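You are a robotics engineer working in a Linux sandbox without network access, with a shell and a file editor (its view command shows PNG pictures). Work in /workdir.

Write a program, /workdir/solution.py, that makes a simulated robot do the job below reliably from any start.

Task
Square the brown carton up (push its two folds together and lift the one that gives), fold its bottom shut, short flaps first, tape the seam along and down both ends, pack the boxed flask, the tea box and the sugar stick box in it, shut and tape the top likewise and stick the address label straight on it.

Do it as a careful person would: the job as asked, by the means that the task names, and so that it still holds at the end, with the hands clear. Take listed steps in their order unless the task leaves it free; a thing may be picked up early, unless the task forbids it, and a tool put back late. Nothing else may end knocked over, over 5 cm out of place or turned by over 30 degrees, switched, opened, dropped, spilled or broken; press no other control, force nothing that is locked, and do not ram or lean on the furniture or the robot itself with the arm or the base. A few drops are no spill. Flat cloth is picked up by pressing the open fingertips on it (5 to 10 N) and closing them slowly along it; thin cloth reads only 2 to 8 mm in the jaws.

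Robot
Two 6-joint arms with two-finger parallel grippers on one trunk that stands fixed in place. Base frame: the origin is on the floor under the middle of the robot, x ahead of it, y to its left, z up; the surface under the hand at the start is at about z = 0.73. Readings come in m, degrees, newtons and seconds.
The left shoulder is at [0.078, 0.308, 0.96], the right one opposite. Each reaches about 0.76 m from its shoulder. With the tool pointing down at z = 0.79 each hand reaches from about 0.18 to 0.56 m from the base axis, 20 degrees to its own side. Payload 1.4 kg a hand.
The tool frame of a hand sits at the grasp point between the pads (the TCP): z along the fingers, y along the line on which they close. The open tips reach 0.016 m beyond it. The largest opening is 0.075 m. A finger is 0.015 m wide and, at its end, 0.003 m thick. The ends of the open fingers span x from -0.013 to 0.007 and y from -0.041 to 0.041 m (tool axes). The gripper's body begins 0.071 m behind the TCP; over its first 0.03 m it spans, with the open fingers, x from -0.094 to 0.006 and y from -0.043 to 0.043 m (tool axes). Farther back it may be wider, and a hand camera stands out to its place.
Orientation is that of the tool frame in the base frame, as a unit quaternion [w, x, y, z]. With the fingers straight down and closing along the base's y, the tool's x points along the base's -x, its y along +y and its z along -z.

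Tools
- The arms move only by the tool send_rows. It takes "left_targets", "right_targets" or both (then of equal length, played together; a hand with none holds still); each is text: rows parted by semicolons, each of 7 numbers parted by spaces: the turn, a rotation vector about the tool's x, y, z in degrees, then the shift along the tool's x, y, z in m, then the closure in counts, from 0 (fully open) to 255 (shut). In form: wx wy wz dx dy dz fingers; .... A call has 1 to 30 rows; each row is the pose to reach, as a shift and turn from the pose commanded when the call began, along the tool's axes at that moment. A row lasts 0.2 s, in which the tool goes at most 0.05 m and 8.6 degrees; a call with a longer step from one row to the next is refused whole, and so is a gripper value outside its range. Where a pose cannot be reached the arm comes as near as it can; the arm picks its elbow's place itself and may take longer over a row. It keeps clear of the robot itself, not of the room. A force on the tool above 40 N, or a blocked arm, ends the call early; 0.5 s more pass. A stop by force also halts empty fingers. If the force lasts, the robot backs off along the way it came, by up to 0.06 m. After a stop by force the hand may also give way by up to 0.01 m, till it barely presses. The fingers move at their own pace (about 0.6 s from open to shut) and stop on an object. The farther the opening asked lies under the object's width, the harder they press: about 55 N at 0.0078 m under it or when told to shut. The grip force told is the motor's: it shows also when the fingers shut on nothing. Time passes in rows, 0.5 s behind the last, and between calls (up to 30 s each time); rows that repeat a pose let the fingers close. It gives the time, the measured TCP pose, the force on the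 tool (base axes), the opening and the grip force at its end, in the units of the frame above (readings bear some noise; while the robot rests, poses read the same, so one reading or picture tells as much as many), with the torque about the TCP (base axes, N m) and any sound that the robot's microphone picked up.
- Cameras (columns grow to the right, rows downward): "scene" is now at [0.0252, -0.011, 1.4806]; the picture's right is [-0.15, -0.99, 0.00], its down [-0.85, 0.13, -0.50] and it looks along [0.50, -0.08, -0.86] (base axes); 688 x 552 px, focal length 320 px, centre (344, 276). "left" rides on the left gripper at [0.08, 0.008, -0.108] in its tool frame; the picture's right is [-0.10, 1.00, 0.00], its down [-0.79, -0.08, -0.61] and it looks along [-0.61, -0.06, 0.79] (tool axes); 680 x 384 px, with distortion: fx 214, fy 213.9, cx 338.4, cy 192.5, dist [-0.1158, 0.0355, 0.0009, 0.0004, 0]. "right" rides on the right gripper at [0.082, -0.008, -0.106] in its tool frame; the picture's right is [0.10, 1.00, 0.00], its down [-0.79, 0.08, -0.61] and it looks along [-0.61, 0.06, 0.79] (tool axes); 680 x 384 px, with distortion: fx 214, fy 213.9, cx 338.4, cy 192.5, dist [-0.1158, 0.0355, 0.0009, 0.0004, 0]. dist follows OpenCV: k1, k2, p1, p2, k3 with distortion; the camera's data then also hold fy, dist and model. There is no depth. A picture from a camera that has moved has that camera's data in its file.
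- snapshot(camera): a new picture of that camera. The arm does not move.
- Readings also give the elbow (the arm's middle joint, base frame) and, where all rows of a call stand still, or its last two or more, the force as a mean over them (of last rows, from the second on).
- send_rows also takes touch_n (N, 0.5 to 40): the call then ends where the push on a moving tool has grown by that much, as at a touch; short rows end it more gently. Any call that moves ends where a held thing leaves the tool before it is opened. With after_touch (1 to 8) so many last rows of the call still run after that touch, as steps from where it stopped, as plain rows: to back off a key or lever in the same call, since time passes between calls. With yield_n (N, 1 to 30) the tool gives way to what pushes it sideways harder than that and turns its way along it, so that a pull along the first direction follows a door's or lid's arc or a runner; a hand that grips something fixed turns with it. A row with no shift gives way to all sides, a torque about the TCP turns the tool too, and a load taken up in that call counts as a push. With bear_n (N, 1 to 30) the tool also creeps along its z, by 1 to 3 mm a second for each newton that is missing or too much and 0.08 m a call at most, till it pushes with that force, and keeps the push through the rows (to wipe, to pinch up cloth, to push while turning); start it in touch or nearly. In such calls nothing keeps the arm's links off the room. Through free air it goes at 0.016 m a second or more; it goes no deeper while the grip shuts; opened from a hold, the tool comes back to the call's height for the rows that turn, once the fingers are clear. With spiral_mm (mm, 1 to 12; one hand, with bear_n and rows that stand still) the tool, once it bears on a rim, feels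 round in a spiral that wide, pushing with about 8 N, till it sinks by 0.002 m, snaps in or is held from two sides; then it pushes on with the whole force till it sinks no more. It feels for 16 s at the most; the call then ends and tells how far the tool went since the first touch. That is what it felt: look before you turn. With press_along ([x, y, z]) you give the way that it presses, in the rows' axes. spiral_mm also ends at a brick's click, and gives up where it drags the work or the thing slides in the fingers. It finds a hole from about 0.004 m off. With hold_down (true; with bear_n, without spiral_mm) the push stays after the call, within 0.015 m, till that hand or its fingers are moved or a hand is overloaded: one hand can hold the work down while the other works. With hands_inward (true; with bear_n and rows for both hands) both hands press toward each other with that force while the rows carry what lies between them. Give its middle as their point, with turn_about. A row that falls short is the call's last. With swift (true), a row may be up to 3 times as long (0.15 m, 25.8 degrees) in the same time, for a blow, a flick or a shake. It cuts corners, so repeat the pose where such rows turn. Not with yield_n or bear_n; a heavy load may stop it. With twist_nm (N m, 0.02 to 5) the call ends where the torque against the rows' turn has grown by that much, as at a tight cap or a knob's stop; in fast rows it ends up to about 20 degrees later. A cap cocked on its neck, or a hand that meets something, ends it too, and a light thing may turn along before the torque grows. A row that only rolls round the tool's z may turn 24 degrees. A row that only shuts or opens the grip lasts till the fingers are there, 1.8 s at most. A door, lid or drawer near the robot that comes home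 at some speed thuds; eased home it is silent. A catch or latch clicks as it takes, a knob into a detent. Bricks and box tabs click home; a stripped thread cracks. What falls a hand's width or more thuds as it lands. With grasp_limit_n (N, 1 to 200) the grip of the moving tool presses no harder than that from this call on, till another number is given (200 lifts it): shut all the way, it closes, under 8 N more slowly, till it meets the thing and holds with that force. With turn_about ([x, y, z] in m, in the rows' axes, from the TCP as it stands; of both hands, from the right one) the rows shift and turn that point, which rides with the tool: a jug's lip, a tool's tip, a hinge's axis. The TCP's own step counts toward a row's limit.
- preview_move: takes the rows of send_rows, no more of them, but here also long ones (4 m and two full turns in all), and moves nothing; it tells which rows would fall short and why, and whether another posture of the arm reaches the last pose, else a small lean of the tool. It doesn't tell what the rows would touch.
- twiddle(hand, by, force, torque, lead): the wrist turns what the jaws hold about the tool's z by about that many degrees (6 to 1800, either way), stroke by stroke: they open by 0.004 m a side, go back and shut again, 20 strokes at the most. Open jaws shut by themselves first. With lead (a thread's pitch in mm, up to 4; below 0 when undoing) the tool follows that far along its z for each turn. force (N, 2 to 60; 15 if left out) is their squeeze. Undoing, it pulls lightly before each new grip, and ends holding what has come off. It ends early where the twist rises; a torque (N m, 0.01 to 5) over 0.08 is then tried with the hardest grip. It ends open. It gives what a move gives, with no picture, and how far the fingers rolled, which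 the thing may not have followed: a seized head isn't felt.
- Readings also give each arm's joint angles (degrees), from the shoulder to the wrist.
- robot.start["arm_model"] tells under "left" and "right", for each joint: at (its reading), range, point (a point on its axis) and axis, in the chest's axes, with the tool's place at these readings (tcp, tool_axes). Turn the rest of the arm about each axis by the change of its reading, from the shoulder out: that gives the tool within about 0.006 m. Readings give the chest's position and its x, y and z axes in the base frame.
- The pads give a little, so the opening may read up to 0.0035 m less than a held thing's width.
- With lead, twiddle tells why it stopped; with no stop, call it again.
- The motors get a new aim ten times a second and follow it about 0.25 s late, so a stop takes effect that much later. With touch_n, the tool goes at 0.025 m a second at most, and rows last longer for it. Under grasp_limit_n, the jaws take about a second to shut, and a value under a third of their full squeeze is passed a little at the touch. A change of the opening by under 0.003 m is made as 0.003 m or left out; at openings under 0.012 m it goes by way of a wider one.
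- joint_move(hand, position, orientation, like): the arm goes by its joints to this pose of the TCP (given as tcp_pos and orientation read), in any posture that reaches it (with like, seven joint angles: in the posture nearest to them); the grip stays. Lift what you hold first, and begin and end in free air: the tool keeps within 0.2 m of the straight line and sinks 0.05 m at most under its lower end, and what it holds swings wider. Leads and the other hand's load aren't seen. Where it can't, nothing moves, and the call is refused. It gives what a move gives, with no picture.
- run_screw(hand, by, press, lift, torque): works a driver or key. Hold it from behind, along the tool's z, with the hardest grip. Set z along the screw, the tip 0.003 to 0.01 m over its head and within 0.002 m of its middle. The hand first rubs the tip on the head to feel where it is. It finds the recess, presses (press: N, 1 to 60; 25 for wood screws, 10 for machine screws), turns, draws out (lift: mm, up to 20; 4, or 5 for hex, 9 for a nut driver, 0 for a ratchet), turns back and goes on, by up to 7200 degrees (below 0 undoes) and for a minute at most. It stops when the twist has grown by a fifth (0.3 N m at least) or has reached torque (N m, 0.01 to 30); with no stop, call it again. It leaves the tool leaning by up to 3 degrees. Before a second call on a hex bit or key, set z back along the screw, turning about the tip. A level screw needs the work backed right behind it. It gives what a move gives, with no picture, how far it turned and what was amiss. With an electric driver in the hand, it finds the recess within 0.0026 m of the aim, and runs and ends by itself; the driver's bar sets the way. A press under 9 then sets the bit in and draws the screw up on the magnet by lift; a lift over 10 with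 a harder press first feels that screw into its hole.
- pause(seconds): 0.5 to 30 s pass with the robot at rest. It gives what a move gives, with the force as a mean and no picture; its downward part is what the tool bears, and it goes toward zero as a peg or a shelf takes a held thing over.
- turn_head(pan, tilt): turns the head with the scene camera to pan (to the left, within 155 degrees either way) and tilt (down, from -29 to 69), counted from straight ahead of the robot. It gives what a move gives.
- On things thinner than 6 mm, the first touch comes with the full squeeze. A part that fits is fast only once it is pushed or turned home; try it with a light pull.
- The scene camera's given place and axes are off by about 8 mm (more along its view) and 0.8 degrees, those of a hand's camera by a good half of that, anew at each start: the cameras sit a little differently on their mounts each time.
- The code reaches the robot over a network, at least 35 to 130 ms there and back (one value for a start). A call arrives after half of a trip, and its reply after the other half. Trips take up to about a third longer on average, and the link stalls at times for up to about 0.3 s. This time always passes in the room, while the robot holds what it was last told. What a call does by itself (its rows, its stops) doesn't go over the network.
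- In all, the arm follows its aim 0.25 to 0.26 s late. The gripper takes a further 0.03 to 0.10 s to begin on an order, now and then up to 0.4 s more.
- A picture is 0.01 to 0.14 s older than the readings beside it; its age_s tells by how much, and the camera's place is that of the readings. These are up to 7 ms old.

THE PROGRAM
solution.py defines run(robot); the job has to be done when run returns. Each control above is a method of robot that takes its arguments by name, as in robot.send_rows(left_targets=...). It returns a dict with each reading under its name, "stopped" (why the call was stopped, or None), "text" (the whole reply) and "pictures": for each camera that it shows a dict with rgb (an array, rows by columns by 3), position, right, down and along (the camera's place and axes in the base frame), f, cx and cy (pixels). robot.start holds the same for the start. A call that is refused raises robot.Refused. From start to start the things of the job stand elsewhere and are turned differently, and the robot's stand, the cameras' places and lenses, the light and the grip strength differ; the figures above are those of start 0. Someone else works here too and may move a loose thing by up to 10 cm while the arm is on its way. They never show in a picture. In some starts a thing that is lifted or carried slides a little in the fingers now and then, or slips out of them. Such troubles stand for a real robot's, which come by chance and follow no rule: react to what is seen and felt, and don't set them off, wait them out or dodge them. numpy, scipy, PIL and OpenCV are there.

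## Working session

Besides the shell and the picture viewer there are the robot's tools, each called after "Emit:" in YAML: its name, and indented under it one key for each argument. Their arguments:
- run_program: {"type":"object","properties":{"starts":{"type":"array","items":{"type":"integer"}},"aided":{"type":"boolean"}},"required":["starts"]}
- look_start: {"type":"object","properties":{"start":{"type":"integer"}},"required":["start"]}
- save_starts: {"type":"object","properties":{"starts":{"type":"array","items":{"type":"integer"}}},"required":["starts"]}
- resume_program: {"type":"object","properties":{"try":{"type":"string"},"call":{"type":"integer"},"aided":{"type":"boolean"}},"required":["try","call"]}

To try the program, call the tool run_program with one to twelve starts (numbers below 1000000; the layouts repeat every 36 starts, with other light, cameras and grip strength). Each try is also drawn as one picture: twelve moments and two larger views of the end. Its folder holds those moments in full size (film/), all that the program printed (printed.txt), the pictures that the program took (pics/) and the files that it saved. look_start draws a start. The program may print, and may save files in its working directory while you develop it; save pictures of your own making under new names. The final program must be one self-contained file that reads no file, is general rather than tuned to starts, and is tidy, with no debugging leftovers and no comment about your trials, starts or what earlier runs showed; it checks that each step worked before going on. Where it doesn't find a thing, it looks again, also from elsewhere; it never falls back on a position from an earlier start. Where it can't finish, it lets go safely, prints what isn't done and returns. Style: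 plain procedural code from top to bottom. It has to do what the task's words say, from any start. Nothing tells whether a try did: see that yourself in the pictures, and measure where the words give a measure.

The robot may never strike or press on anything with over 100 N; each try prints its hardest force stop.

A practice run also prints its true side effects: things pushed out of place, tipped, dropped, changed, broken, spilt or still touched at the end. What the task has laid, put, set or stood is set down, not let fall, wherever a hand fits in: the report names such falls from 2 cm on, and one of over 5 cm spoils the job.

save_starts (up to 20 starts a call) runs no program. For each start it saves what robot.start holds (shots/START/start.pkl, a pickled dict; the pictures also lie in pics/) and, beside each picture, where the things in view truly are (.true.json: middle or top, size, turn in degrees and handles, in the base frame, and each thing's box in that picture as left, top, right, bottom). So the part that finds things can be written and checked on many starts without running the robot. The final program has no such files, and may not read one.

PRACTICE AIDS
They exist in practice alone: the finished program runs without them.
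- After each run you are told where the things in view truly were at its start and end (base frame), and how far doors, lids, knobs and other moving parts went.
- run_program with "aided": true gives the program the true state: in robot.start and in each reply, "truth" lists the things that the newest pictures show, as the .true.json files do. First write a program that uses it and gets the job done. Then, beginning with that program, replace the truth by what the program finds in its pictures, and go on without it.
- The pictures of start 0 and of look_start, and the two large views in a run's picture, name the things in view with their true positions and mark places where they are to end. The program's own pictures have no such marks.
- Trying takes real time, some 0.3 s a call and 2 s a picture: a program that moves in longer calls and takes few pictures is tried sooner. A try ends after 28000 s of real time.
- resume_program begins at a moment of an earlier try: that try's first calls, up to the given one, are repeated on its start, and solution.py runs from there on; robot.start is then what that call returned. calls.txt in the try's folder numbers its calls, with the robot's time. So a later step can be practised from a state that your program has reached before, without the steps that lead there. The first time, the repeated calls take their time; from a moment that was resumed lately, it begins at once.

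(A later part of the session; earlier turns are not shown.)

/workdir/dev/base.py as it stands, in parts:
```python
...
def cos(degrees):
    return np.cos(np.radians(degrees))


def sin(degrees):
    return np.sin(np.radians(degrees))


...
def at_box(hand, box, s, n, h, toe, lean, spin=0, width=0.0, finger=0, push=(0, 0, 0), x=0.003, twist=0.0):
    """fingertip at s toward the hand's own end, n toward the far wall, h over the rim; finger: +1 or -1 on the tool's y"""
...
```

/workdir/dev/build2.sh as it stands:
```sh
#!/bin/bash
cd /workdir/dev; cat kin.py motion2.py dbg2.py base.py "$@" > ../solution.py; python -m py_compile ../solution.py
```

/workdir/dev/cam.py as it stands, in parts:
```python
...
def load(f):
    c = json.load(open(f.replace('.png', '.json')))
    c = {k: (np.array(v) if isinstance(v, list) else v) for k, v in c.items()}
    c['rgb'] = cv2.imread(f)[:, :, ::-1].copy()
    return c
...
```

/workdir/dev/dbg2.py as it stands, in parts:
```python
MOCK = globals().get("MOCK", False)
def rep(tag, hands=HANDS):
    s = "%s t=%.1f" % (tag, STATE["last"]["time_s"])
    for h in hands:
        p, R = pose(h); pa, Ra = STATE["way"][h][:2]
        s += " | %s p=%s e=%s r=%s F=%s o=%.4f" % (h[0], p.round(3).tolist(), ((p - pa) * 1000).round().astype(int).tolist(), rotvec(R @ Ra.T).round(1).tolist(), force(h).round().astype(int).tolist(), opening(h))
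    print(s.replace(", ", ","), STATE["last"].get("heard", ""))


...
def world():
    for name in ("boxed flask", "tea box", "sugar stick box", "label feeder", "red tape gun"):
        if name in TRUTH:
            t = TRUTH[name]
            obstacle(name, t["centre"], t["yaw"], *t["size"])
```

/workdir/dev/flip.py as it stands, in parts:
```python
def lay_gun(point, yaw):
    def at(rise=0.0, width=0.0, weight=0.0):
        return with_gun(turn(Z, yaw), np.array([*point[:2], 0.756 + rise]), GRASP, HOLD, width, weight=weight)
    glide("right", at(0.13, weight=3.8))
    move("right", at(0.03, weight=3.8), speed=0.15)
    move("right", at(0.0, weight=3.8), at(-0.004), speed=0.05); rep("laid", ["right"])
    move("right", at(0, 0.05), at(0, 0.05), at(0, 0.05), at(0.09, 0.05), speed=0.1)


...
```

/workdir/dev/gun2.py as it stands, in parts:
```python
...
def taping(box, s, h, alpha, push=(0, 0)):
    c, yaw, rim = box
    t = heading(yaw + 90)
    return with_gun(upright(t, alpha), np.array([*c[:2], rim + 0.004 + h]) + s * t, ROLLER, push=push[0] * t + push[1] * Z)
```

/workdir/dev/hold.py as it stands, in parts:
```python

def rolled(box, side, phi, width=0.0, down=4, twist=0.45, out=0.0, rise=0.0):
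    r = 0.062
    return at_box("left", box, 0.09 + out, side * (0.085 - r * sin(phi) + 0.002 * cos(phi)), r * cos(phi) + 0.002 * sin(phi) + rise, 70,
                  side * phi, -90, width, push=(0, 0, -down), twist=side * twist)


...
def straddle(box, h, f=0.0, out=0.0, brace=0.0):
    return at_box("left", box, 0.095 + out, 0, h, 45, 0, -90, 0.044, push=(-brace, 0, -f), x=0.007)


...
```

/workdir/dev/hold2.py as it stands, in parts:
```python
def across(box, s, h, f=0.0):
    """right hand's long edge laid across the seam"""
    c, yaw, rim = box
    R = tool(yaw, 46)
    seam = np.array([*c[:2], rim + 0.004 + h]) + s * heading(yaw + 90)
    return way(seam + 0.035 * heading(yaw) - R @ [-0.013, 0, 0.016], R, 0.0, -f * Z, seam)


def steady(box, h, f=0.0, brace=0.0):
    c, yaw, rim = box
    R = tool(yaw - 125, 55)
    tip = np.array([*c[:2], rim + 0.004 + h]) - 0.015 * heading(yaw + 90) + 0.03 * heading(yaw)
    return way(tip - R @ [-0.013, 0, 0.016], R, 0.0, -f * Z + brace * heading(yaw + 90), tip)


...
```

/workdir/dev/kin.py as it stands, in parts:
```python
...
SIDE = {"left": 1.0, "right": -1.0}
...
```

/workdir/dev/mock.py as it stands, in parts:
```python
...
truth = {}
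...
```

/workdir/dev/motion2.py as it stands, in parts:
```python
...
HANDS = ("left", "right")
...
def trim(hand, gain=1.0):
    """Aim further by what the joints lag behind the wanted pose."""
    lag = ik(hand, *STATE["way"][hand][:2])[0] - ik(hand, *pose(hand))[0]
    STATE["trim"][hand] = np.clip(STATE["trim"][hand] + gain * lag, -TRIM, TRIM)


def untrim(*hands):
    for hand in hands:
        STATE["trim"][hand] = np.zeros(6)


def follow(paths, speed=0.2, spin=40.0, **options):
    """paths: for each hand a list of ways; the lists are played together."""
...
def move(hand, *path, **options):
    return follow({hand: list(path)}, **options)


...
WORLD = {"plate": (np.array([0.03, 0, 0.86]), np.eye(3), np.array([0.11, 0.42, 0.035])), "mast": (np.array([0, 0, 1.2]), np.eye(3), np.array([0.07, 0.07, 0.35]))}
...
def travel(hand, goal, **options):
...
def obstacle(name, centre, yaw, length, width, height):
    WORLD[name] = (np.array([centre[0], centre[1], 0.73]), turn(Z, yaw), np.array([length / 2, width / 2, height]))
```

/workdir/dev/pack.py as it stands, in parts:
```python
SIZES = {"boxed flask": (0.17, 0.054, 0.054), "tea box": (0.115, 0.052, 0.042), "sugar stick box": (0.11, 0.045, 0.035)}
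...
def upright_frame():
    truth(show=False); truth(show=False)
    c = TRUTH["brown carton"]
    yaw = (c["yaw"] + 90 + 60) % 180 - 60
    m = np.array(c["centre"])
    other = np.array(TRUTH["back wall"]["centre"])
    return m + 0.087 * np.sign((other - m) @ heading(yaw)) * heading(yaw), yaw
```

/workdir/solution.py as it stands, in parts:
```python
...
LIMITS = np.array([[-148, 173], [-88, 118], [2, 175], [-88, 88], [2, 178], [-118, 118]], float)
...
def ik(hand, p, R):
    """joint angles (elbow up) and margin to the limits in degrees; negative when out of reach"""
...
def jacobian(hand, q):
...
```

```bash
cd /workdir/dev; cat > close.py <<'EOF'


def blend(box, goal, part):
    return box[0] + (goal[0] - box[0]) * part, box[1] + (goal[1] - box[1]) * part, box[2]


def both(*ways, **options):
    return follow({hand: [make(hand) for make in ways] for hand in HANDS}, **options)


def short_flaps(box, goal, deep):
    def pinch(box, h, width, pull=0.0):
        return lambda hand: at_box(hand, box, 0.1218, -0.02, h, 0, 20, 0, width, push=(pull, 0, 0))
    def finger(out, h, push=(0, 0, 0)):
        return lambda hand: at_box(hand, goal, 0.1218 + out, -0.02, h - 0.0045, 0, 20, 0, 0.075, -SIDE[hand], push)
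    def fold(phi, r, f):
        return finger(0.004 * cos(phi) - r * sin(phi), r * cos(phi) + 0.004 * sin(phi), (-f * cos(phi), 0, -f * sin(phi)))
    for hand in HANDS:
        travel(hand, pinch(box, 0.12, 0.06)(hand))
    both(pinch(box, 0.11, 0.06), pinch(box, 0.055, 0.06), speed=0.08)
    both(pinch(box, 0.055, 0), grasp_limit_n=15)
    both(*[pinch(blend(box, goal, part), 0.057, 0, 3) for part in (0.25, 0.5, 0.75, 1)], speed=0.07, spin=25); rep("pull"); truth()
    both(pinch(goal, 0.057, 0), pinch(goal, 0.057, 0.04), pinch(goal, 0.057, 0.04), pinch(goal, 0.105, 0.04), speed=0.08)
    both(finger(0.02, 0.11), finger(0.02, 0.068), speed=0.1)
    both(fold(0, 0.068, 3), fold(15, 0.068, 3), fold(30, 0.068, 3), fold(45, 0.068, 3.5), fold(60, 0.063, 4), fold(75, 0.056, 5), fold(90, 0.052, 5), speed=0.06); rep("90"); truth()
    both(fold(115, 0.054, 7), speed=0.05); rep("115"); truth()
    if deep:
        both(lambda hand: at_box(hand, goal, 0.118, -0.02, -0.026, 0, 20, 0, 0, push=(0, 0, -5)), grasp_limit_n=25); rep("pinch"); truth()
    both(fold(90, 0.052, 2), fold(60, 0.06, 0), finger(-0.04, 0.12), speed=0.08); truth()


def long_flaps(box, goal_yaw):
    def edge(s, n, h, toe, lean, f=0):
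        return at_box("right", box, s, n, h, toe, lean, -90, push=(0, 0, -f), x=-0.013)
    def press(h, f, n=0.022):
        return at_box("right", box, 0.01, n, h, 32, np.interp(h, [0.02, 0.1], [0, 12]), -90, push=(0, -0.2 * f, -f), x=-0.013)
    def roll(side, phi, *rest, **more):
        return rolled(box, side, phi, *rest, **more)
    travel("left", roll(1, 0, 0.06, 0, 0, 0.06, 0.03))
    travel("right", edge(-0.058, -0.02, 0.12, 38, 15))
    move("right", edge(-0.05, -0.03, 0.08, 42, 6), edge(-0.05, -0.036, 0.06, 46, 3), speed=0.08, grasp_limit_n=200); trim("right"); rep("above", ["right"])
    move("right", edge(-0.066, -0.036, 0.045, 48, 3), edge(-0.066, -0.036, 0.01, 40, 3, 3), edge(-0.058, -0.036, -0.016, 38, 3, 5), speed=0.05); rep("edge", ["right"]); truth()
    move("left", roll(1, 0, 0.06, 0, 0, 0.05, 0.01), roll(1, 0, 0.06, 0, 0), speed=0.06)
    move("left", roll(1, 0, 0, 0, 0), grasp_limit_n=50)
    move("left", *[roll(1, phi) for phi in (15, 30, 42, 52)], speed=0.05, spin=20); truth()
    untrim("right")
    move("right", edge(-0.04, -0.036, 0.06, 38, 6), edge(0.01, -0.02, 0.11, 34, 12), speed=0.08)
    box = (box[0], goal_yaw, box[2])
    move("left", roll(1, 55), roll(1, 66), roll(1, 77), speed=0.05, spin=20); rep("77", ["left"]); truth()
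    move("right", press(0.1, 0), press(0.04, 0), speed=0.1)
    follow({"right": [press(0.022, 0), press(0.016, 7)], "left": [roll(1, 77), roll(1, 77, 0, 1, 0.1)]}, speed=0.05); rep("taken"); truth()
    move("left", roll(1, 77, 0.014, 0, 0), roll(1, 77, 0.014, 0, 0), roll(1, 77, 0.014, 0, 0, 0.06), speed=0.08)
    move("right", press(0.006, 8), speed=0.05); rep("flat", ["right"]); truth()
    if not MOCK: box = (*upright_frame(), box[2]); print(box)
    move("left", roll(1, 0, 0.06, 0, 0, 0.06, 0.02), roll(-1, 0, 0.06, 0, 0, 0.06, 0.01), roll(-1, 0, 0.06, 0, 0, -0.005), speed=0.1)
    move("left", roll(-1, 0, 0, 0, 0, -0.005), grasp_limit_n=50)
    move("left", *[roll(-1, phi, down=2 if phi < 50 else 4, out=-0.005) for phi in (15, 30, 45, 55, 66, 77)], speed=0.05, spin=20); rep("77", ["left"]); truth()
    move("right", press(0.03, 2), at_box("right", box, 0.1, 0, 0.13, 20, 25, -90, 0.075), speed=0.08); rep("held"); truth()
    return box


def hand_over(box):
    travel("right", across(box, -0.02, 0.09))
    move("right", across(box, -0.02, 0.03), speed=0.08, grasp_limit_n=200); trim("right")
    follow({"right": [across(box, -0.02, 0.02), across(box, -0.02, 0.016, 8)], "left": [rolled(box, -1, 77), rolled(box, -1, 77, 0, 1, 0.1)]}, speed=0.06); rep("both"); truth()
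    move("left", rolled(box, -1, 77, 0.014, 0, 0, 0, 0.005), rolled(box, -1, 77, 0.014, 0, 0, 0, 0.005), rolled(box, -1, 77, 0.014, 0, 0, 0.07, 0.01), speed=0.08)
    move("right", across(box, -0.02, 0.0, 13), speed=0.06); rep("flat", ["right"]); truth()
    if not MOCK: box = (*upright_frame(), box[2]); print(box)
    move("left", straddle(box, 0.05, 0, 0.06), straddle(box, 0.04), straddle(box, 0.012), speed=0.1)
    follow({"left": [straddle(box, 0.004), straddle(box, 0.004, 15)], "right": [across(box, -0.02, 0, 13), across(box, -0.02, 0, 0)]}, speed=0.05)
    untrim("right")
    move("right", across(box, -0.02, 0.05), across(box, -0.12, 0.12), speed=0.1); rep("held"); truth()
    return box
EOF
cat > ex37.py <<'EOF'


def main(robot):
    c, yaw = upright_frame(); print(c, yaw)
    world()
    for name in SIZES: WORLD.pop(name, None)
    box = (c, yaw, 0.835)
    obstacle("carton", c, yaw, 0.18, 0.25, 0.19)
    goal = (np.array([0.43, -0.12, 0.8]), 0, 0.835)
    short_flaps(box, goal, False)
    box = goal if MOCK else (*upright_frame(), 0.835); print(box)
    obstacle("carton", box[0], box[1], 0.18, 0.25, 0.19)
    box = long_flaps(box, 10)
    goal = (np.array([0.44, -0.10, 0.8]), 55, 0.835)
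    move("left", *[rolled(blend(box, goal, f), -1, 77, down=2) for f in np.linspace(0.1, 1, 10)], speed=0.06, spin=20); rep("steered", ["left"]); truth()
    box = goal if MOCK else (*upright_frame(), 0.835); print(box)
    obstacle("carton", box[0], box[1], 0.18, 0.25, 0.125)
    hand_over(box)
EOF
sed -i 's/^    glide("right", at(0.13, weight=3.8))/    travel("right", at(0.13, weight=3.8))/' flip.py
./build2.sh hold.py hold2.py gun2.py flip.py pack.py close.py ex37.py; python mock.py ../runs/076_start22
```

```text
REACH way left 2 [ 0.4286 -0.0146  0.8528] (array([ 37.5635,  49.2421, 139.6287, -94.082 ,  67.1619, -79.622 ]), np.float64(-6.082016719530401))
REACH left (np.float64(-1.901119648409633), 8) 9 [ 0.4227 -0.0091  0.8243] [ 37.5635  50.3992 140.2129 -89.9011  67.3746 -80.9952]
REACH way left 0 [ 0.4286 -0.0146  0.8528] (array([ 37.5635,  49.2421, 139.6287, -94.082 ,  67.1619, -79.622 ]), np.float64(-6.082016719530401))
REACH way left 1 [ 0.4286 -0.0146  0.8528] (array([ 37.5635,  49.2421, 139.6287, -94.082 ,  67.1619, -79.622 ]), np.float64(-6.082016719530401))
REACH left (np.float64(-4.988465407514667), 6) 7 [ 0.4273 -0.0133  0.8453] [ 37.5635  49.5374 139.7808 -92.9885  67.2106 -79.898 ]
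REACH way left 0 [ 0.4286 -0.0146  0.8528] (array([ 37.5635,  49.2421, 139.6287, -94.082 ,  67.1619, -79.622 ]), np.float64(-6.082016719530401))
REACH way left 1 [ 0.4286 -0.0146  0.8528] (array([ 37.5635,  49.2421, 139.6287, -94.082 ,  67.1619, -79.622 ]), np.float64(-6.082016719530401))
REACH way left 2 [0.4182 0.0445 0.8528] (array([  29.0646,   49.048 ,  149.0655, -102.9472,   58.6948,  -80.4494]), np.float64(-14.947194914349836))
REACH left (np.float64(-14.947194914349836), 5) 6 [0.4182 0.0445 0.8528] [  29.0646   49.048   149.0655 -102.9472   58.6948  -80.4494]
REACH left (np.float64(-4.31551950344533), 0) 23 [0.4251 0.0457 0.86  ] [ 27.6802  41.6412 148.9853 -92.3155  56.7604 -75.0291]
REACH way left 5 [ 0.3599 -0.0351  0.8528] (array([ 29.4919,  49.4584, 135.0727, -88.5046,  47.1236,  73.651 ]), np.float64(-0.5045939414330292))
REACH way left 6 [ 0.3554 -0.0393  0.8528] (array([ 31.8887,  49.1981, 138.0547, -91.7947,  53.986 ,  74.544 ]), np.float64(-3.7946791263097737))
REACH way left 7 [ 0.3514 -0.0439  0.8528] (array([ 34.6294,  49.0775, 140.526 , -94.5664,  61.1965,  75.3279]), np.float64(-6.5663559377073))
REACH way left 8 [ 0.348  -0.0489  0.8528] (array([ 37.6796,  49.0541, 142.4535, -96.7714,  68.7194,  76.0373]), np.float64(-8.771378012089542))
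REACH way left 9 [ 0.3451 -0.0542  0.8528] (array([ 40.9806,  49.0796, 143.8083, -98.3496,  76.4949,  76.6977]), np.float64(-10.349609294754316))
REACH left (np.float64(-7.879879938421084), 18) 19 [ 0.3414 -0.0519  0.8389] [ 40.9806  49.6796 144.1225 -95.8799  76.3709  78.5957]
REACH way left 0 [ 0.3451 -0.0542  0.8528] (array([ 40.9806,  49.0796, 143.8083, -98.3496,  76.4949,  76.6977]), np.float64(-10.349609294754316))
REACH way left 1 [ 0.3451 -0.0542  0.8528] (array([ 40.9806,  49.0796, 143.8083, -98.3496,  76.4949,  76.6977]), np.float64(-10.349609294754316))
REACH left (np.float64(-9.040122490728493), 6) 7 [ 0.3434 -0.0529  0.8449] [ 40.9806  49.3889 143.9747 -97.0401  76.4893  76.9737]
REACH way left 0 [ 0.3451 -0.0542  0.8578] (array([ 40.9806,  47.6579, 144.2412, -97.3608,  76.4949,  76.6977]), np.float64(-9.360821006460071))
REACH way left 1 [ 0.3451 -0.0542  0.8578] (array([ 40.9806,  47.6579, 144.2412, -97.3608,  76.4949,  76.6977]), np.float64(-9.360821006460071))
REACH way left 2 [ 0.2877 -0.
```

```bash
cd /workdir/dev; cat > scan.py <<'EOF'
"""reach scans: from scan import *; grid(lambda x,y: step(...))"""
import runpy, numpy as np, types, io, contextlib
src = open("/workdir/solution.py").read()
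N = types.ModuleType("N"); N.MOCK = True; exec(src, N.__dict__)
worst = []
def _follow(paths, **k):
    for hand, path in paths.items():
        for w in path:
            q, m = N.ik(hand, w[0], w[1])
            q2 = q + np.degrees(N.jacobian(hand, q).T @ w[3] / N.STIFFNESS) if w[3].any() and m > -30 else q
            lim = np.minimum(np.minimum(q - N.LIMITS[:, 0], N.LIMITS[:, 1] - q), np.minimum(q2 - N.LIMITS[:, 0], N.LIMITS[:, 1] - q2))
            worst.append((min(m, lim.min()), hand[0] + (str(lim.argmin() + 1) if lim.min() <= m + 1e-9 else "x")))
N.follow = _follow
N.travel = lambda hand, w, **k: _follow({hand: [w]})
N.jump = lambda hand, *w: _follow({hand: [w]})
for n in ("rep", "truth", "trim", "untrim", "set_grip"): setattr(N, n, lambda *a, **k: None)
def margin(f, *a):
    worst.clear()
    with contextlib.redirect_stdout(io.StringIO()): f(*a)
    return min(worst)
def grid(f, xs=np.arange(0.36, 0.57, 0.04), ys=np.arange(0.0, -0.29, -0.04)):
    print("      " + " ".join("%6.2f" % y for y in ys))
    for x in xs:
        print("%5.2f " % x + " ".join("%4d%s" % margin(f, x, y) for y in ys))
EOF
cat > t.py <<'EOF'
from scan import *
P = lambda x, y: np.array([x, y, 0.8])
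for rim in (0.835, 0.917):
    print("short", rim); grid(lambda x, y: N.short_flaps((P(x, y), 0, rim), (P(x, y), 0, rim), True))
    print("long", rim); grid(lambda x, y: N.long_flaps((P(x, y), 0, rim), 10))
    print("hand_over", rim); grid(lambda x, y: N.hand_over((P(x, y), 55, rim)))
EOF
python t.py
python - <<'EOF'
import json,glob
for s in range(36):
    T={}
    for f in glob.glob(f'/workdir/shots/{s}/pics/*.true.json'):
        d=json.load(open(f)); 
        for t in (d if isinstance(d,list) else d.get('things',d)): T[t['name']]=t
    if s==0: print(list(T))
    g=lambda n:(("%5.2f %5.2f %4d"%(*T[n]['centre'][:2],T[n]['yaw'])) if n in T else ' '*16)
    print("%2d"%s,'|'.join(g(n) for n in T if n=='label feeder'),'|'.join(g(n) for n in T if 'leaf' in n or 'instr' in n),'|',g('red tape gun'),'|',g('brown carton'))
EOF
```

```text
short 0.835
        0.00  -0.04  -0.08  -0.12  -0.16  -0.20  -0.24  -0.28
 0.36   30l4   28l4   25l4   22l4   17l4    9l4   -9lx  -40lx
 0.40   30l4   27l4   24l4   20l4   13l4    0l4  -27lx  -57lx
 0.44   28l4   25l4   21l4   15l4    5l4  -20lx  -47lx  -77lx
 0.48   25l4   21l4   16l4    4lx  -18lx  -43lx  -70lx  -98lx
 0.52   19l4   13l4   -2lx  -22lx  -44lx  -68lx  -94lx -121lx
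 0.56    0lx  -15lx  -32lx  -51lx  -72lx  -95lx -120lx -146lx
long 0.835
        0.00  -0.04  -0.08  -0.12  -0.16  -0.20  -0.24  -0.28
 0.36  -46l4  -45l4  -39l4  -32l4  -24l4  -16l4   -8l4   -1l4
 0.40  -29l4  -29l4  -26l4  -21l4  -16l4   -9l4   -3l4    2l4
 0.44  -17l4  -17l4  -16l4  -12l4   -8l4   -3l4    1l4    7l4
 0.48  -10r6   -8l4   -6l4   -4l4   -1l4    2l4    2lx  -16lx
 0.52  -32lx  -19lx   -9lx   -4lx   -7lx  -19lx  -33lx  -50lx
 0.56  -71lx  -58lx  -49lx  -44lx  -46lx  -56lx  -70lx  -86lx
hand_over 0.835
        0.00  -0.04  -0.08  -0.12  -0.16  -0.20  -0.24  -0.28
 0.36  -95l4  -74l4  -53l4  -37l4  -24l4  -14l4   -6l4    1l4
 0.40  -66l4  -54l4  -41l4  -29l4  -19l4  -11l4   -3l4    3l4
 0.44  -44l4  -38l4  -30l4  -21l4  -14l4   -6l4    0l4    6l4
 0.48  -28l4  -25l4  -20l4  -14l4   -8l4   -2l4    4l4   10l4
 0.52  -16l4  -14l4  -11l4   -7l4   -2l4    2rx   -4rx  -14rx
 0.56  -44rx  -36rx  -31rx  -29rx  -30rx  -33rx  -40rx  -49rx
short 0.917
        0.00  -0.04  -0.08  -0.12  -0.16  -0.20  -0.24  -0.28
 0.36   11l4    9l4    5l4    0l4  -16l4  -26lx  -53lx  -82lx
 0.40   10l4    7l4    2l4   -6l4  -18lx  -43lx  -70lx  -98lx
 0.44    7l4    3l4   -6l4  -16lx  -39lx  -63lx  -89lx -116lx
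 0.48    0l4  -10l4  -20lx  -40lx  -61lx  -85lx -110lx -136lx
 0.52  -16lx  -30lx  -46lx  -65lx  -86lx -108lx -132lx -158lx
 0.56  -45lx  -58lx  -74lx  -92lx -112lx -133lx -157lx -181lx
long 0.917
        0.00  -0.04  -0.08  -0.12  -0.16  -0.20  -0.24  -0.28
 0.36  -21r6  -15r6   -8r6   -1l4    2l4    6l4    6r4    1r4
 0.40  -17r6  -11r6   -4r6    3r6    6l4    9l4    5r4    0r4
 0.44  -13r6   -8r6   -1r6    6r6   11l4    6r4    1r4   -4r4
 0.48  -24lx  -10lx    0lx    5lx    2r4   -3lx  -17lx  -35lx
 0.52  -60lx  -47lx  -37lx  -32lx  -31lx  -39lx  -52lx  -68lx
 0.56  -97lx  -85lx  -75lx  -70lx  -69lx  -75lx  -88lx -103lx
hand_over 0.917
        0.00  -0.04  -0.08  -0.12  -0.16  -0.20  -0.24  -0.28
 0.36  -16l3  -10l3   -3l3    0l4    4l4    9l4   13l4   16r4
 0.40   -8l3   -4l3    0l4    2l4    6l4   10l4   15l4   13r4
 0.44    0l3    1l4    2l4    5l4    9l4   13l4   13r4    5r4
 0.48  -14rx   -6rx   -1rx    0rx    0rx   -4rx  -11rx  -21rx
 0.52  -47rx  -39rx  -34rx  -32rx  -33rx  -37rx  -43rx  -53rx
 0.56  -80rx  -73rx  -68rx  -66rx  -67rx  -70rx  -77rx  -86rx
['boxed flask', 'brown carton inside', 'tea box', 'sugar stick box', 'address label', 'brown carton left bottom flap', 'brown carton front bottom flap', 'brown carton left wall', 'brown carton back bottom flap', 'brown carton back wall', 'brown carton left top flap', 'brown carton front top flap', 'brown carton back top flap', 'label feeder']
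 0  0.59  0.06  -90  |                  |                 
 1   |                  |                 
 2   |                  |                 
 3   |                  |  0.43 -0.20  -96
 4   |                  |                 
 5  0.67  0.02 -103  |                  |                 
 6   |                  |  0.52 -0.15  -93
 7   |                  |  0.43 -0.15  -85
 8   |                  |                 
 9  0.64  0.21  -90  |                  |                 
10  0.56  0.06  -86  |                  |  0.30 -0.21  -83
11  0.57  0.12  -78  0.72 -0.22  -75 |                  |                 
12   |                  |  0.48 -0.23  -71
13  0.54  0.06  -90  |                  |  0.48 -0.22  -93
14  0.64  0.21  -91  |                  |                 
15   |                  |  0.45 -0.28  -81
16   |                  |                 
17  0.64  0.11  -90  |                  |                 
18  0.70  0.02  -88  |                  |                 
19  0.60 -0.00  -71  |                  |  0.43 -0.26  -88
20   |                  |                 
21   |                  |  0.52 -0.24  -84
22   |                  |  0.45 -0.16  -85
23  0.66  0.18 -116  |                  |  0.41 -0.08  -86
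24   |                  |  0.43 -0.13  -80
25  0.60  0.15  -76  |  0.40 -0.48    7 |  0.40 -0.09  -87
26  0.59  0.22  -83  |                  |  0.45 -0.10  -80
27   |                  |  0.47 -0.22  -69
28   |                  |                 
29   |                  |  0.44 -0.17  -90
30   |                  |  0.49 -0.27  -90
31   |                  |                 
32  0.64  0.01  -90  |                  |  0.49 -0.27  -90
33  0.63  0.02 -124  |                  |  0.52 -0.26 -116
34   |                  |  0.43 -0.13  -77
35   |                  |                 
```

```bash
cd /workdir/dev; python - <<'EOF'
import re
s=open('hold.py').read()
s=s.replace('''def rolled(box, side, phi, width=0.0, down=4, twist=0.45, out=0.0, rise=0.0):
    r = 0.062
    return at_box("left", box, 0.09 + out, side * (0.085 - r * sin(phi) + 0.002 * cos(phi)), r * cos(phi) + 0.002 * sin(phi) + rise, 70,''','''TOE = {1: 68, -1: 50}


def rolled(box, side, phi, width=0.0, down=4, twist=0.45, out=0.0, rise=0.0):
    r = 0.062
    return at_box("left", box, 0.09 + out, side * (0.085 - r * sin(phi) + 0.002 * cos(phi)), r * cos(phi) + 0.002 * sin(phi) + rise, TOE[side],''')
s=s[:s.index('def hand_over')]
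open('hold.py','w').write(s)
s=open('close.py').read()
s=s.replace('-0.02, h, 0, 20, 0, width','-0.01, h, 0, LEAN, 0, width').replace('-0.02, h - 0.0045, 0, 20, 0','-0.01, h - 0.0045, 0, LEAN, 0').replace('0.118, -0.02, -0.026, 0, 20','0.118, -0.01, -0.026, 0, LEAN')
s=s.replace('def blend','LEAN = 35\nLAST = 72\n\n\ndef blend')
s=s.replace('77','LAST').replace('"LAST"','"last"').replace('roll(1, 66)','roll(1, 64)').replace('55, 66, LAST','55, 64, LAST')
open('close.py','w').write(s)
EOF
./build2.sh hold.py hold2.py gun2.py flip.py pack.py close.py ex37.py
cat > t.py <<'EOF'
from scan import *
P = lambda x, y: np.array([x, y, 0.8])
xs=np.arange(0.40,0.53,0.03); ys=np.arange(-0.08,-0.27,-0.03)
def tape(box):
    for a in ((-0.17,-0.06,0),(-0.1355,-0.06,0,(6,0)),(-0.12,0.01,8,(2,-7)),(0,0.01,15,(1,-6)),(0.12,0.01,45,(1,-5)),(0.1355,-0.06,45,(-6,0)),(0.1355,-0.06,25,(-6,0)),(0.17,0.04,40)):
        N.move("right",N.taping(box,*a))
for rim in (0.835, 0.917):
    print("short", rim); grid(lambda x, y: N.short_flaps((P(x, y), 0, rim), (P(x, y), 0, rim), True),xs,ys)
    print("long", rim); grid(lambda x, y: N.long_flaps((P(x, y), 0, rim), 10),xs,ys)
    print("hand_over", rim); grid(lambda x, y: N.hand_over((P(x, y), 55, rim)),xs,ys)
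    print("tape", rim); grid(lambda x, y: tape((P(x, y), 55, rim)),xs,ys)
    print("steady", rim); grid(lambda x, y: N.move("left",N.steady((P(x, y), 55, rim),0.04),N.steady((P(x, y), 55, rim),0,15)),xs,ys)
EOF
python t.py; ls ../shots/0/pics
```

```text
short 0.835
       -0.08  -0.11  -0.14  -0.17  -0.20  -0.23  -0.26
 0.40   35r3   32r3   31r3   30r3   26l4   14lx   -8lx
 0.43   41r3   39l4   35l4   30l4   23l4    1lx  -21lx
 0.46   41l4   38l4   33l4   28l4    9lx  -12lx  -35lx
 0.49   39l4   35l4   30l4   13lx   -7lx  -28lx  -50lx
 0.52   37l4   31lx   13lx   -4lx  -24lx  -45lx  -66lx
long 0.835
       -0.08  -0.11  -0.14  -0.17  -0.20  -0.23  -0.26
 0.40  -18l4  -15l4  -11l4   -7l4   -3l4    1l4    5l4
 0.43  -12l4   -8l4   -5l4   -2l4    1l4    5l4    9l4
 0.46  -27l4  -21lx  -18lx  -15lx  -13lx  -14lx  -20lx
 0.49  -53lx  -54lx  -53lx  -50lx  -48lx  -48lx  -52lx
 0.52  -84lx  -86lx  -86lx  -85lx  -83lx  -82lx  -84lx
hand_over 0.835
       -0.08  -0.11  -0.14  -0.17  -0.20  -0.23  -0.26
 0.40   -1l4    0l4    3l4    7l4   10l4   14l4   18l4
 0.43    4l4    6l4    8l4   11l4   14l4   18l4   21l4
 0.46   10l4   11l4   13l4   15l4   18l4   21l4   25l4
 0.49   16l4   17l4   18l4   20l4   22l4   24rx   17rx
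 0.52    4rx    6rx    7rx    5rx    2rx   -2rx   -9rx
tape 0.835
       -0.08  -0.11  -0.14  -0.17  -0.20  -0.23  -0.26
 0.40   22r3   16r3   12r3    5r3    0r3   -3r3   -6r3
 0.43   24r3   18r3   12r3    6r3    0r3   -3r3   -6r3
 0.46   26r3   20r3   13r3    7r3    2r3   -2r3   -6r3
 0.49   28r5   22r3   15r3    9r3    4r3    0r3   -3r3
 0.52   28r5   24r3   18r3   13r3    7r3    3r3  -10rx
steady 0.835
       -0.08  -0.11  -0.14  -0.17  -0.20  -0.23  -0.26
 0.40   57l4   55l4   52l4   41lx   20lx   -1lx  -24lx
 0.43   53l4   50l4   40lx   21lx    1lx  -20lx  -42lx
 0.46   48l4   36lx   18lx    0lx  -19lx  -39lx  -60lx
 0.49   28lx   12lx   -3lx  -21lx  -40lx  -60lx  -80lx
 0.52    3lx  -11lx  -27lx  -44lx  -62lx  -81lx -101lx
short 0.917
       -0.08  -0.11  -0.14  -0.17  -0.20  -0.23  -0.26
 0.40   23l4   19l4   15l4    7l4   -7lx  -29lx  -51lx
 0.43   22l4   18l4   12l4   -2l4  -20lx  -41lx  -62lx
 0.46   21l4   16l4    3lx  -14lx  -34lx  -54lx  -75lx
 0.49   17l4    4lx  -12lx  -30lx  -49lx  -68lx  -89lx
 0.52    1lx  -13lx  -29lx  -47lx  -65lx  -84lx -104lx
long 0.917
       -0.08  -0.11  -0.14  -0.17  -0.20  -0.23  -0.26
 0.40   -8l4    1r6    7r6    9l5   10r4    6r4    2r4
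 0.43  -27l4  -15l4    0l4    9l5    7r4    4r4    0r4
 0.46  -35l4  -29lx  -27lx  -24lx  -21lx  -22lx  -27lx
 0.49  -59lx  -60lx  -60lx  -58lx  -56lx  -56lx  -59lx
 0.52  -89lx  -91lx  -93lx  -92lx  -91lx  -90lx  -92lx
hand_over 0.917
       -0.08  -0.11  -0.14  -0.17  -0.20  -0.23  -0.26
 0.40   13l3   17l3   22l3   27l3   25r4   21r4   16r4
 0.43   19l3   23l3   27l3   25r4   21r4   17r4   12r4
 0.46   15rx   17rx   17rx   15rx   11rx    6rx   -2r4
 0.49   -9rx   -7rx   -7rx   -8rx  -12rx  -17rx  -24rx
 0.52  -34rx  -32rx  -32rx  -33rx  -37rx  -41rx  -48rx
tape 0.917
       -0.08  -0.11  -0.14  -0.17  -0.20  -0.23  -0.26
 0.40   28r5   24r5   20r5   17r5   14r5   11r5    9r5
 0.43   28r5   24r5   21r5   17r5   14r5   12r5   10r5
 0.46   28r5   24r5   21r5   18r5   15r5   13r5    5rx
 0.49   28r5   25r5   21r5   18r5   11rx   -1rx  -16rx
 0.52   13rx    9rx    4rx   -3rx  -13rx  -25rx  -39rx
steady 0.917
       -0.08  -0.11  -0.14  -0.17  -0.20  -0.23  -0.26
 0.40   41l4   39l4   28lx    9lx   -9lx  -30lx  -52lx
 0.43   36l4   26lx    9lx   -9lx  -28lx  -48lx  -69lx
 0.46   19lx    4lx  -11lx  -29lx  -47lx  -66lx  -87lx
 0.49   -2lx  -17lx  -32lx  -49lx  -67lx  -86lx -106lx
 0.52  -26lx  -40lx  -55lx  -71lx  -88lx -106lx -125lx
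000_left.json
000_left.png
000_left.true.json
000_right.json
000_right.png
000_right.true.json
000_scene.json
000_scene.png
000_scene.true.json
```

```bash
cd /workdir/dev; cat > t.py <<'EOF'
from scan import *
P = lambda x, y: np.array([x, y, 0.8])
xs=np.arange(0.42,0.51,0.02); ys=np.arange(-0.11,-0.24,-0.03)
def far(box, last):
    for a in ((0,0.06,0,0,0.06,0.03),(0,),(40,),(last,),(last,0.014,0,0,0.06)): N.move("left",N.rolled(box,1,*a))
def near(box, last):
    for a in ((0,0.06,0,0,0.06,0.01),(0,),(40,),(last,)): N.move("left",N.rolled(box,-1,*a))
def press(box):
    for h,f in ((0.1,0),(0.04,0),(0.006,8)): N.move("right",N.at_box("right", box, 0.01, 0.022, h, 32, np.interp(h, [0.02, 0.1], [0, 12]), -90, push=(0, -0.2 * f, -f), x=-0.013))
def edge(box):
    for a in ((-0.058, -0.02, 0.12, 38, 15),(-0.05, -0.036, 0.06, 46, 3),(-0.066, -0.036, 0.045, 48, 3),(-0.058, -0.036, -0.016, 38, 3)): N.move("right",N.at_box("right",box,*a,-90,x=-0.013))
def row(name,f):
    print(name.ljust(26)," | ".join(" ".join("%3d%s"%margin(f,x,y) for y in (-0.12,-0.16,-0.2)) for x in (0.43,0.46,0.49)))
for rim in (0.835,0.917):
    print(rim)
    for yaw in (-10,0,10,20):
        row("edge yaw %d"%yaw, lambda x,y: edge((P(x,y),yaw,rim)))
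    for yaw in (0,10,20,30):
        row("press yaw %d"%yaw, lambda x,y: press((P(x,y),yaw,rim)))
    for yaw in (-10,0,10,20):
        row("far yaw %d"%yaw, lambda x,y: far((P(x,y),yaw,rim),70))
    for toe in (55,68):
      N.TOE[-1]=toe
      for yaw in (10,20,30,55):
        row("near toe %d yaw %d"%(toe,yaw), lambda x,y: near((P(x,y),yaw,rim),72))
EOF
python t.py
```

```text
0.835
edge yaw -10                -8r6   0r6   8r6 |  -7r6   0r6   9r6 |  -5r6   1r6   9r6
edge yaw 0                   6r6  14r6  23r6 |   7r6  15r6  23r6 |   9r6  16r6  24r6
edge yaw 10                 20r6  29r6  32r4 |  22r6  29r6  29r4 |  23r6  30r6  25r4
edge yaw 20                 31r4  25r4  19r4 |  27r4  21r4  15r4 |  21r4  16r4  10r4
press yaw 0                 19r6  26r6  33r6 |  20r6  26r6  31r4 |  20r6  26r6  26r4
press yaw 10                31r6  29r4  25r4 |  28r4  25r4  21r4 |  21r4  19r4  15r4
press yaw 20                23r4  19r4  16r4 |  17r4  13r4  10r4 |   8r4   5r4   1r4
press yaw 30                12r4  10r4   6r4 |   4r4   1r4  -1r4 | -12r4 -15r4 -18r4
far yaw -10                  3lx   3lx   0lx | -26lx -26lx -29lx | -57lx -56lx -59lx
far yaw 0                    5l4   7l4  10l4 |  11l4  13l4  15l4 |  17l4  15lx   3lx
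far yaw 10                  -4l4   0l4   3l4 |   0l4   4l4   8l4 |   6l4   9l4  12l4
far yaw 20                 -11l4  -5l4   0l4 |  -6l4   0l4   4l4 |   0l4   3l4   8l4
near toe 55 yaw 10           8l5   8l5  10l5 |   8l5   8l5   9l5 | -18lx  -7lx  -2lx
near toe 55 yaw 20          12l5  16l5  20l5 |  11l5  15l5  18l5 |  10l5  13l5  16l5
near toe 55 yaw 30          23l5  27l5  31l5 |  21l5  25l5  29l5 |  20l5  24l5  27l5
near toe 55 yaw 55          11l4  15l4  19l4 |  15l4  19l4  23l4 |  20l4  23l4  27l4
near toe 68 yaw 10          11l5  15l5  19l5 |  10l5  13l5  17l5 |   9l5  12l5  16l5
near toe 68 yaw 20          22l5  26l4  28l4 |  20l5  25l5  29l5 |  19l5  23l5  27l5
near toe 68 yaw 30          13l4  15l4  19l4 |  18l4  20l4  23l4 |  24l4  26l4  28l4
near toe 68 yaw 55          -2l4   3l4   9l4 |   2l4   7l4  12l4 |   6l4  11l4  16l4
0.917
edge yaw -10                -8r6   0r6   8r6 |  -7r6   0r6   9r6 |  -5r6   1r6   9r6
edge yaw 0                   6r6  14r6  23r6 |   7r6  15r6  23r6 |   9r6  16r6  23r4
edge yaw 10                 20r6  22r4  15r4 |  22r6  19r4  12r4 |  21r4  15r4   8r4
edge yaw 20                 15r4   9r4   3r4 |  10r4   5r4   0r4 |   5r4   0r4  -5r4
press yaw 0                 19r6  21r4  17r4 |  20r6  18r4  14r4 |  17r4  14r4   9r4
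press yaw 10                16r4  12r4   7r4 |  11r4   8r4   3r4 |   4r4   0r4  -3r4
press yaw 20                 6r4   2r4  -2r4 |  -1r4  -4r4  -9r4 | -16r4 -19r4 -22r4
press yaw 30                -6r4  -9r4 -14r4 | -21r4 -24r4 -27r4 | -32rx -31rx -34rx
far yaw -10                -26lx -25lx -28lx | -55lx -54lx -57lx | -84lx -83lx -85lx
far yaw 0                   24l5  26l4  28l4 |  18lx  18lx   8lx |  -9lx  -9lx -18lx
far yaw 10                  19l4  20l4  23l4 |  22l4  23l4  25l4 |  25l4  26l4  28l4
far yaw 20                  15l4  18l4  21l4 |  18l4  20l4  23l4 |  20l4  22l4  25l4
near toe 55 yaw 10           8l5   8l5  10l5 |   2l4   8l5   9l5 | -27lx -15lx  -9lx
near toe 55 yaw 20          12l5  16l5  20l5 |  11l5  15l5  18l5 |  10l5  13l5  16l5
near toe 55 yaw 30          23l5  27l5  31l5 |  21l5  25l5  29l5 |  20l5  24l5  27l5
near toe 55 yaw 55          30l4  32l4  35l4 |  33l4  35l4  38l4 |  36l4  38l4  41l4
near toe 68 yaw 10          11l5  15l5  19l5 |  10l5  13l5  17l5 |   9l5  12l5  16l5
near toe 68 yaw 20          22l5  27l5  31l5 |  20l5  25l5  29l5 |  19l5  23l5  27l5
near toe 68 yaw 30          30l4  31l4  33l4 |  33l5  35l4  37l4 |  31l5  36l5  40l5
near toe 68 yaw 55          18l4  21l4  25l4 |  21l4  24l4  27l4 |  23l4  26l4  30l4
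```

```bash
cd /workdir/dev; sed -i 's/TOE = {1: 68, -1: 50}/TOE = {1: 68, -1: 62}/' hold.py; sed -i 's/goal = (np.array(\[0.43, -0.12, 0.8\]), 0, 0.835)/goal = (np.array([0.455, -0.15, 0.8]), 5, 0.835)/; s/long_flaps(box, 10)/long_flaps(box, 7)/; s/np.array(\[0.44, -0.10, 0.8\]), 55/np.array([0.46, -0.13, 0.8]), 55/' ex37.py; ./build2.sh hold.py hold2.py gun2.py flip.py pack.py close.py ex37.py; python mock.py ../runs/076_start22
```

```text
REACH way left 2 [ 0.3088 -0.0448  0.8692] (array([ 40.9276,  37.9635, 150.936 , -89.9796,  69.3338,  70.822 ]), np.float64(-1.9796412064127935))
REACH left (np.float64(-1.9796412064127935), 6) 7 [ 0.3088 -0.0448  0.8692] [ 40.9276  37.9635 150.936  -89.9796  69.3338  70.822 ]
```

```bash
cd /workdir/dev; sed -i 's/0.014, 0, 0, 0.07, 0.01)/0.014, 0, 0, 0.065, 0.025)/' close.py; ./build2.sh hold.py hold2.py gun2.py flip.py pack.py close.py ex37.py; python mock.py ../runs/076_start22
```

```text
dry run ok
```

Emit:
resume_program:
  try: "076_start22"
  call: 328
  aided: true

```text
start 22: the program ran to its end; ended at 550 s after 61 calls; force stops 0; side effects: wp carton back top is still touched; wp carton front top is still touched; sugar stick box was let fall 3 cm into its place; picture: runs/077_start22/film.png
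truly, at the start (base frame, m): brown carton middle [0.445, -0.163, 0.732], turned -85.0 degrees; boxed flask middle [0.38, 0.192, 0.757], turned -95.0 degrees; brown carton inside top [0.401, -0.167, 0.818], turned -85.0 degrees; tea box middle [0.498, 0.166, 0.751], turned -114.0 degrees; sugar stick box middle [0.627, 0.003, 0.747], turned 144.0 degrees; address label middle [0.614, 0.207, 0.805], turned -104.0 degrees; brown carton left bottom flap middle [0.353, -0.136, 0.739], turned to 0.0 degrees (shut 90.0, open 0.0); brown carton front bottom flap middle [0.352, -0.171, 0.732], turned to 0.0 degrees (shut 90.0, open 0.0); brown carton left wall middle [0.442, -0.128, 0.739], turned to 2.0 degrees (shut 90.0, open 0.0); brown carton back bottom flap middle [0.366, -0.34, 0.742], turned to 0.0 degrees (shut 90.0, open 0.0); brown carton left top flap middle [0.532, -0.12, 0.739], turned to 0.0 degrees (shut 90.0, open 0.0); brown carton back wall middle [0.459, -0.332, 0.742], turned to 178.0 degrees (shut 90.0, open 0.0); brown carton front top flap middle [0.539, -0.155, 0.732], turned to 0.0 degrees (shut 90.0, open 0.0); brown carton back top flap middle [0.553, -0.324, 0.742], turned to 0.0 degrees (shut 90.0, open 0.0)
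truly, at the end (base frame, m): brown carton middle [0.417, -0.192, 0.782], turned 146.0 degrees; boxed flask middle [0.515, -0.083, 0.764], turned 146.0 degrees; tea box middle [0.47, -0.117, 0.758], turned -34.0 degrees; sugar stick box middle [0.485, -0.202, 0.755], turned 146.0 degrees; address label middle [0.608, 0.232, 0.805], turned -118.0 degrees; brown carton right top flap middle [0.398, -0.074, 0.829], turned to 90.0 degrees (shut 90.0, open 0.0); brown carton right wall middle [0.362, -0.051, 0.782], turned to 87.9 degrees (shut 90.0, open 0.0); brown carton back top flap middle [0.485, -0.081, 0.834], turned to 88.8 degrees (shut 90.0, open 0.0); brown carton front top flap middle [0.441, -0.156, 0.833], turned to 90.3 degrees (shut 90.0, open 0.0); brown carton left top flap middle [0.528, -0.163, 0.829], turned to 90.0 degrees (shut 90.0, open 0.0); brown carton back wall middle [0.509, -0.045, 0.782], turned to 92.1 degrees (shut 90.0, open 0.0); brown carton left wall middle [0.564, -0.186, 0.782], turned to 87.9 degrees (shut 90.0, open 0.0); leaflet middle [0.856, -0.125, 0.863], turned -82.0 degrees; label feeder middle [0.631, 0.22, 0.767], turned -118.0 degrees; red tape gun middle [0.41, -0.504, 0.759], turned 60.0 degrees
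truly, parts that move: brown carton left bottom flap turns from 90 (shut) to 0 (open) degrees: 0 at the start, 0 to 89.7 on the way, 89.7 at the end; brown carton front bottom flap turns from 90 (shut) to 0 (open) degrees: 0 at the start, 0 to 90 on the way, 90 at the end; brown carton left wall turns from 90 (shut) to 0 (open) degrees: 2 at the start, 2 to 88 on the way, 87.9 at the end; brown carton back bottom flap turns from 90 (shut) to 0 (open) degrees: 0 at the start, 0 to 0 on the way, 0 at the end; brown carton left top flap turns from 90 (shut) to 0 (open) degrees: 0 at the start, -8.4 to 115.4 on the way, 90 at the end; brown carton back wall turns from 90 (shut) to 0 (open) degrees: 178 at the start, 92 to 178 on the way, 92.1 at the end; brown carton front top flap turns from 90 (shut) to 0 (open) degrees: 0 at the start, -10.9 to 90.3 on the way, 90.3 at the end; brown carton back top flap turns from 90 (shut) to 0 (open) degrees: 0 at the start, 0 to 90.3 on the way, 88.8 at the end
 r=[0.9,1.3,0.2] F=[1,-4,8] o=0.0748 | r p=[0.451,-0.263,0.83] e=[3,-2,4] r=[-0.5,0.0,-0.5] F=[2,3,6] o=0.0750 
   T: ft=-1 lt=115 lw=88 rt=115 ([0.368, -0.151, 0.782], 94.0, 90)
   T: ft=-1 lt=60 lw=88 rt=61 ([0.369, -0.151, 0.783], 94.0, 90)
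(array([ 0.4558, -0.1449,  0.783 ]), 4.0, 0.835)
above t=486.3 | r p=[0.418,-0.098,0.92] e=[2,3,4] r=[-0.0,-0.1,-0.3] F=[0,1,1] o=0.0000 
edge t=489.4 | r p=[0.414,-0.091,0.838] e=[-1,-1,-2] r=[-0.3,0.2,0.2] F=[0,0,4] o=0.0000 
   T: ft=-1 lt=97 lw=88 rt=101 ([0.368, -0.151, 0.782], 94.0, 90)
   T: kt=53 ft=-1 lt=97 lw=88 rt=101 ([0.368, -0.15, 0.782], 94.0, 90)
last t=501.2 | l p=[0.457,-0.038,0.852] e=[-4,2,-6] r=[-1.3,4.9,-0.2] F=[-2,2,9] o=0.0028 
   T: kt=70 ft=-10 lt=87 lw=88 rt=89 ([0.364, -0.153, 0.782], 96.0, 89)
taken t=505.1 | l p=[0.457,-0.038,0.852] e=[-4,2,-6] r=[-1.8,4.9,-0.0] F=[2,0,3] o=0.0028 | r p=[0.48,-0.152,0.873] e=[1,-3,1] r=[-0.9,0.6,-0.1] F=[-3,0,7] o=0.0000 
   T: kt=71 ft=-10 lt=88 lw=87 rt=89 ([0.364, -0.153, 0.782], 96.0, 90)
flat t=508.1 | r p=[0.475,-0.152,0.855] e=[-4,-2,-7] r=[-1.3,2.0,0.1] F=[-2,2,5] o=0.0000 
   T: kt=87 lt=89 lw=87 rt=89 ([0.361, -0.156, 0.783], 98.0, 90)
(array([ 0.4472, -0.1439,  0.783 ]), 8.0, 0.835)
last t=519.9 | l p=[0.416,-0.046,0.866] e=[-1,4,7] r=[0.6,2.1,0.8] F=[-2,3,7] o=0.0025 
   T: kt=89 ft=68 lt=89 lw=87 rt=89 ([0.361, -0.157, 0.782], 97.0, 90)
held t=523.5 | l p=[0.415,-0.046,0.867] e=[-2,3,7] r=[0.5,2.1,0.6] F=[0,2,6] o=0.0025 | r p=[0.46,-0.252,0.979] e=[4,0,1] r=[0.5,0.4,-0.1] F=[-1,1,-1] o=0.0750 
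   T: kt=79 ft=68 lt=89 lw=87 rt=89 ([0.36, -0.157, 0.783], 97.0, 90)
steered t=528.2 | l p=[0.375,-0.077,0.856] e=[8,6,3] r=[-1.4,2.6,2.3] F=[3,2,5] o=0.0028 
   T: kt=86 ft=74 lt=89 lw=87 rt=89 ([0.418, -0.193, 0.782], 146.0, 90)
(array([ 0.4666, -0.1209,  0.782 ]), 56.0, 0.835)
both t=536.9 | l p=[0.375,-0.077,0.861] e=[3,0,2] r=[-1.5,2.7,1.5] F=[0,0,3] o=0.0028 | r p=[0.486,-0.12,0.855] e=[-5,0,-2] r=[-0.3,0.9,0.3] F=[1,0,8] o=0.0000 
   T: kt=87 ft=70 lt=89 lw=87 rt=89 ([0.417, -0.193, 0.782], 146.0, 90)
flat t=540.4 | r p=[0.487,-0.119,0.85] e=[-4,1,9] r=[0.3,0.6,0.2] F=[-2,0,18] o=0.0000 
   T: kt=90 ft=72 lt=90 lw=87 rt=90 ([0.417, -0.192, 0.783], 146.0, 90)
(array([ 0.4656, -0.1199,  0.783 ]), 56.0, 0.835)
held t=550.3 | l p=[0.369,-0.06,0.847] e=[-12,3,-9] r=[0.3,3.1,-0.3] F=[-1,1,15] o=0.0437 | r p=[0.575,-0.175,0.965] e=[2,0,4] r=[0.1,-0.2,-0.0] F=[-6,-1,-2] o=0.0000 
   T: kt=88 ft=90 lt=90 lw=87 rt=90 ([0.417, -0.192, 0.782], 146.0, 90)
```

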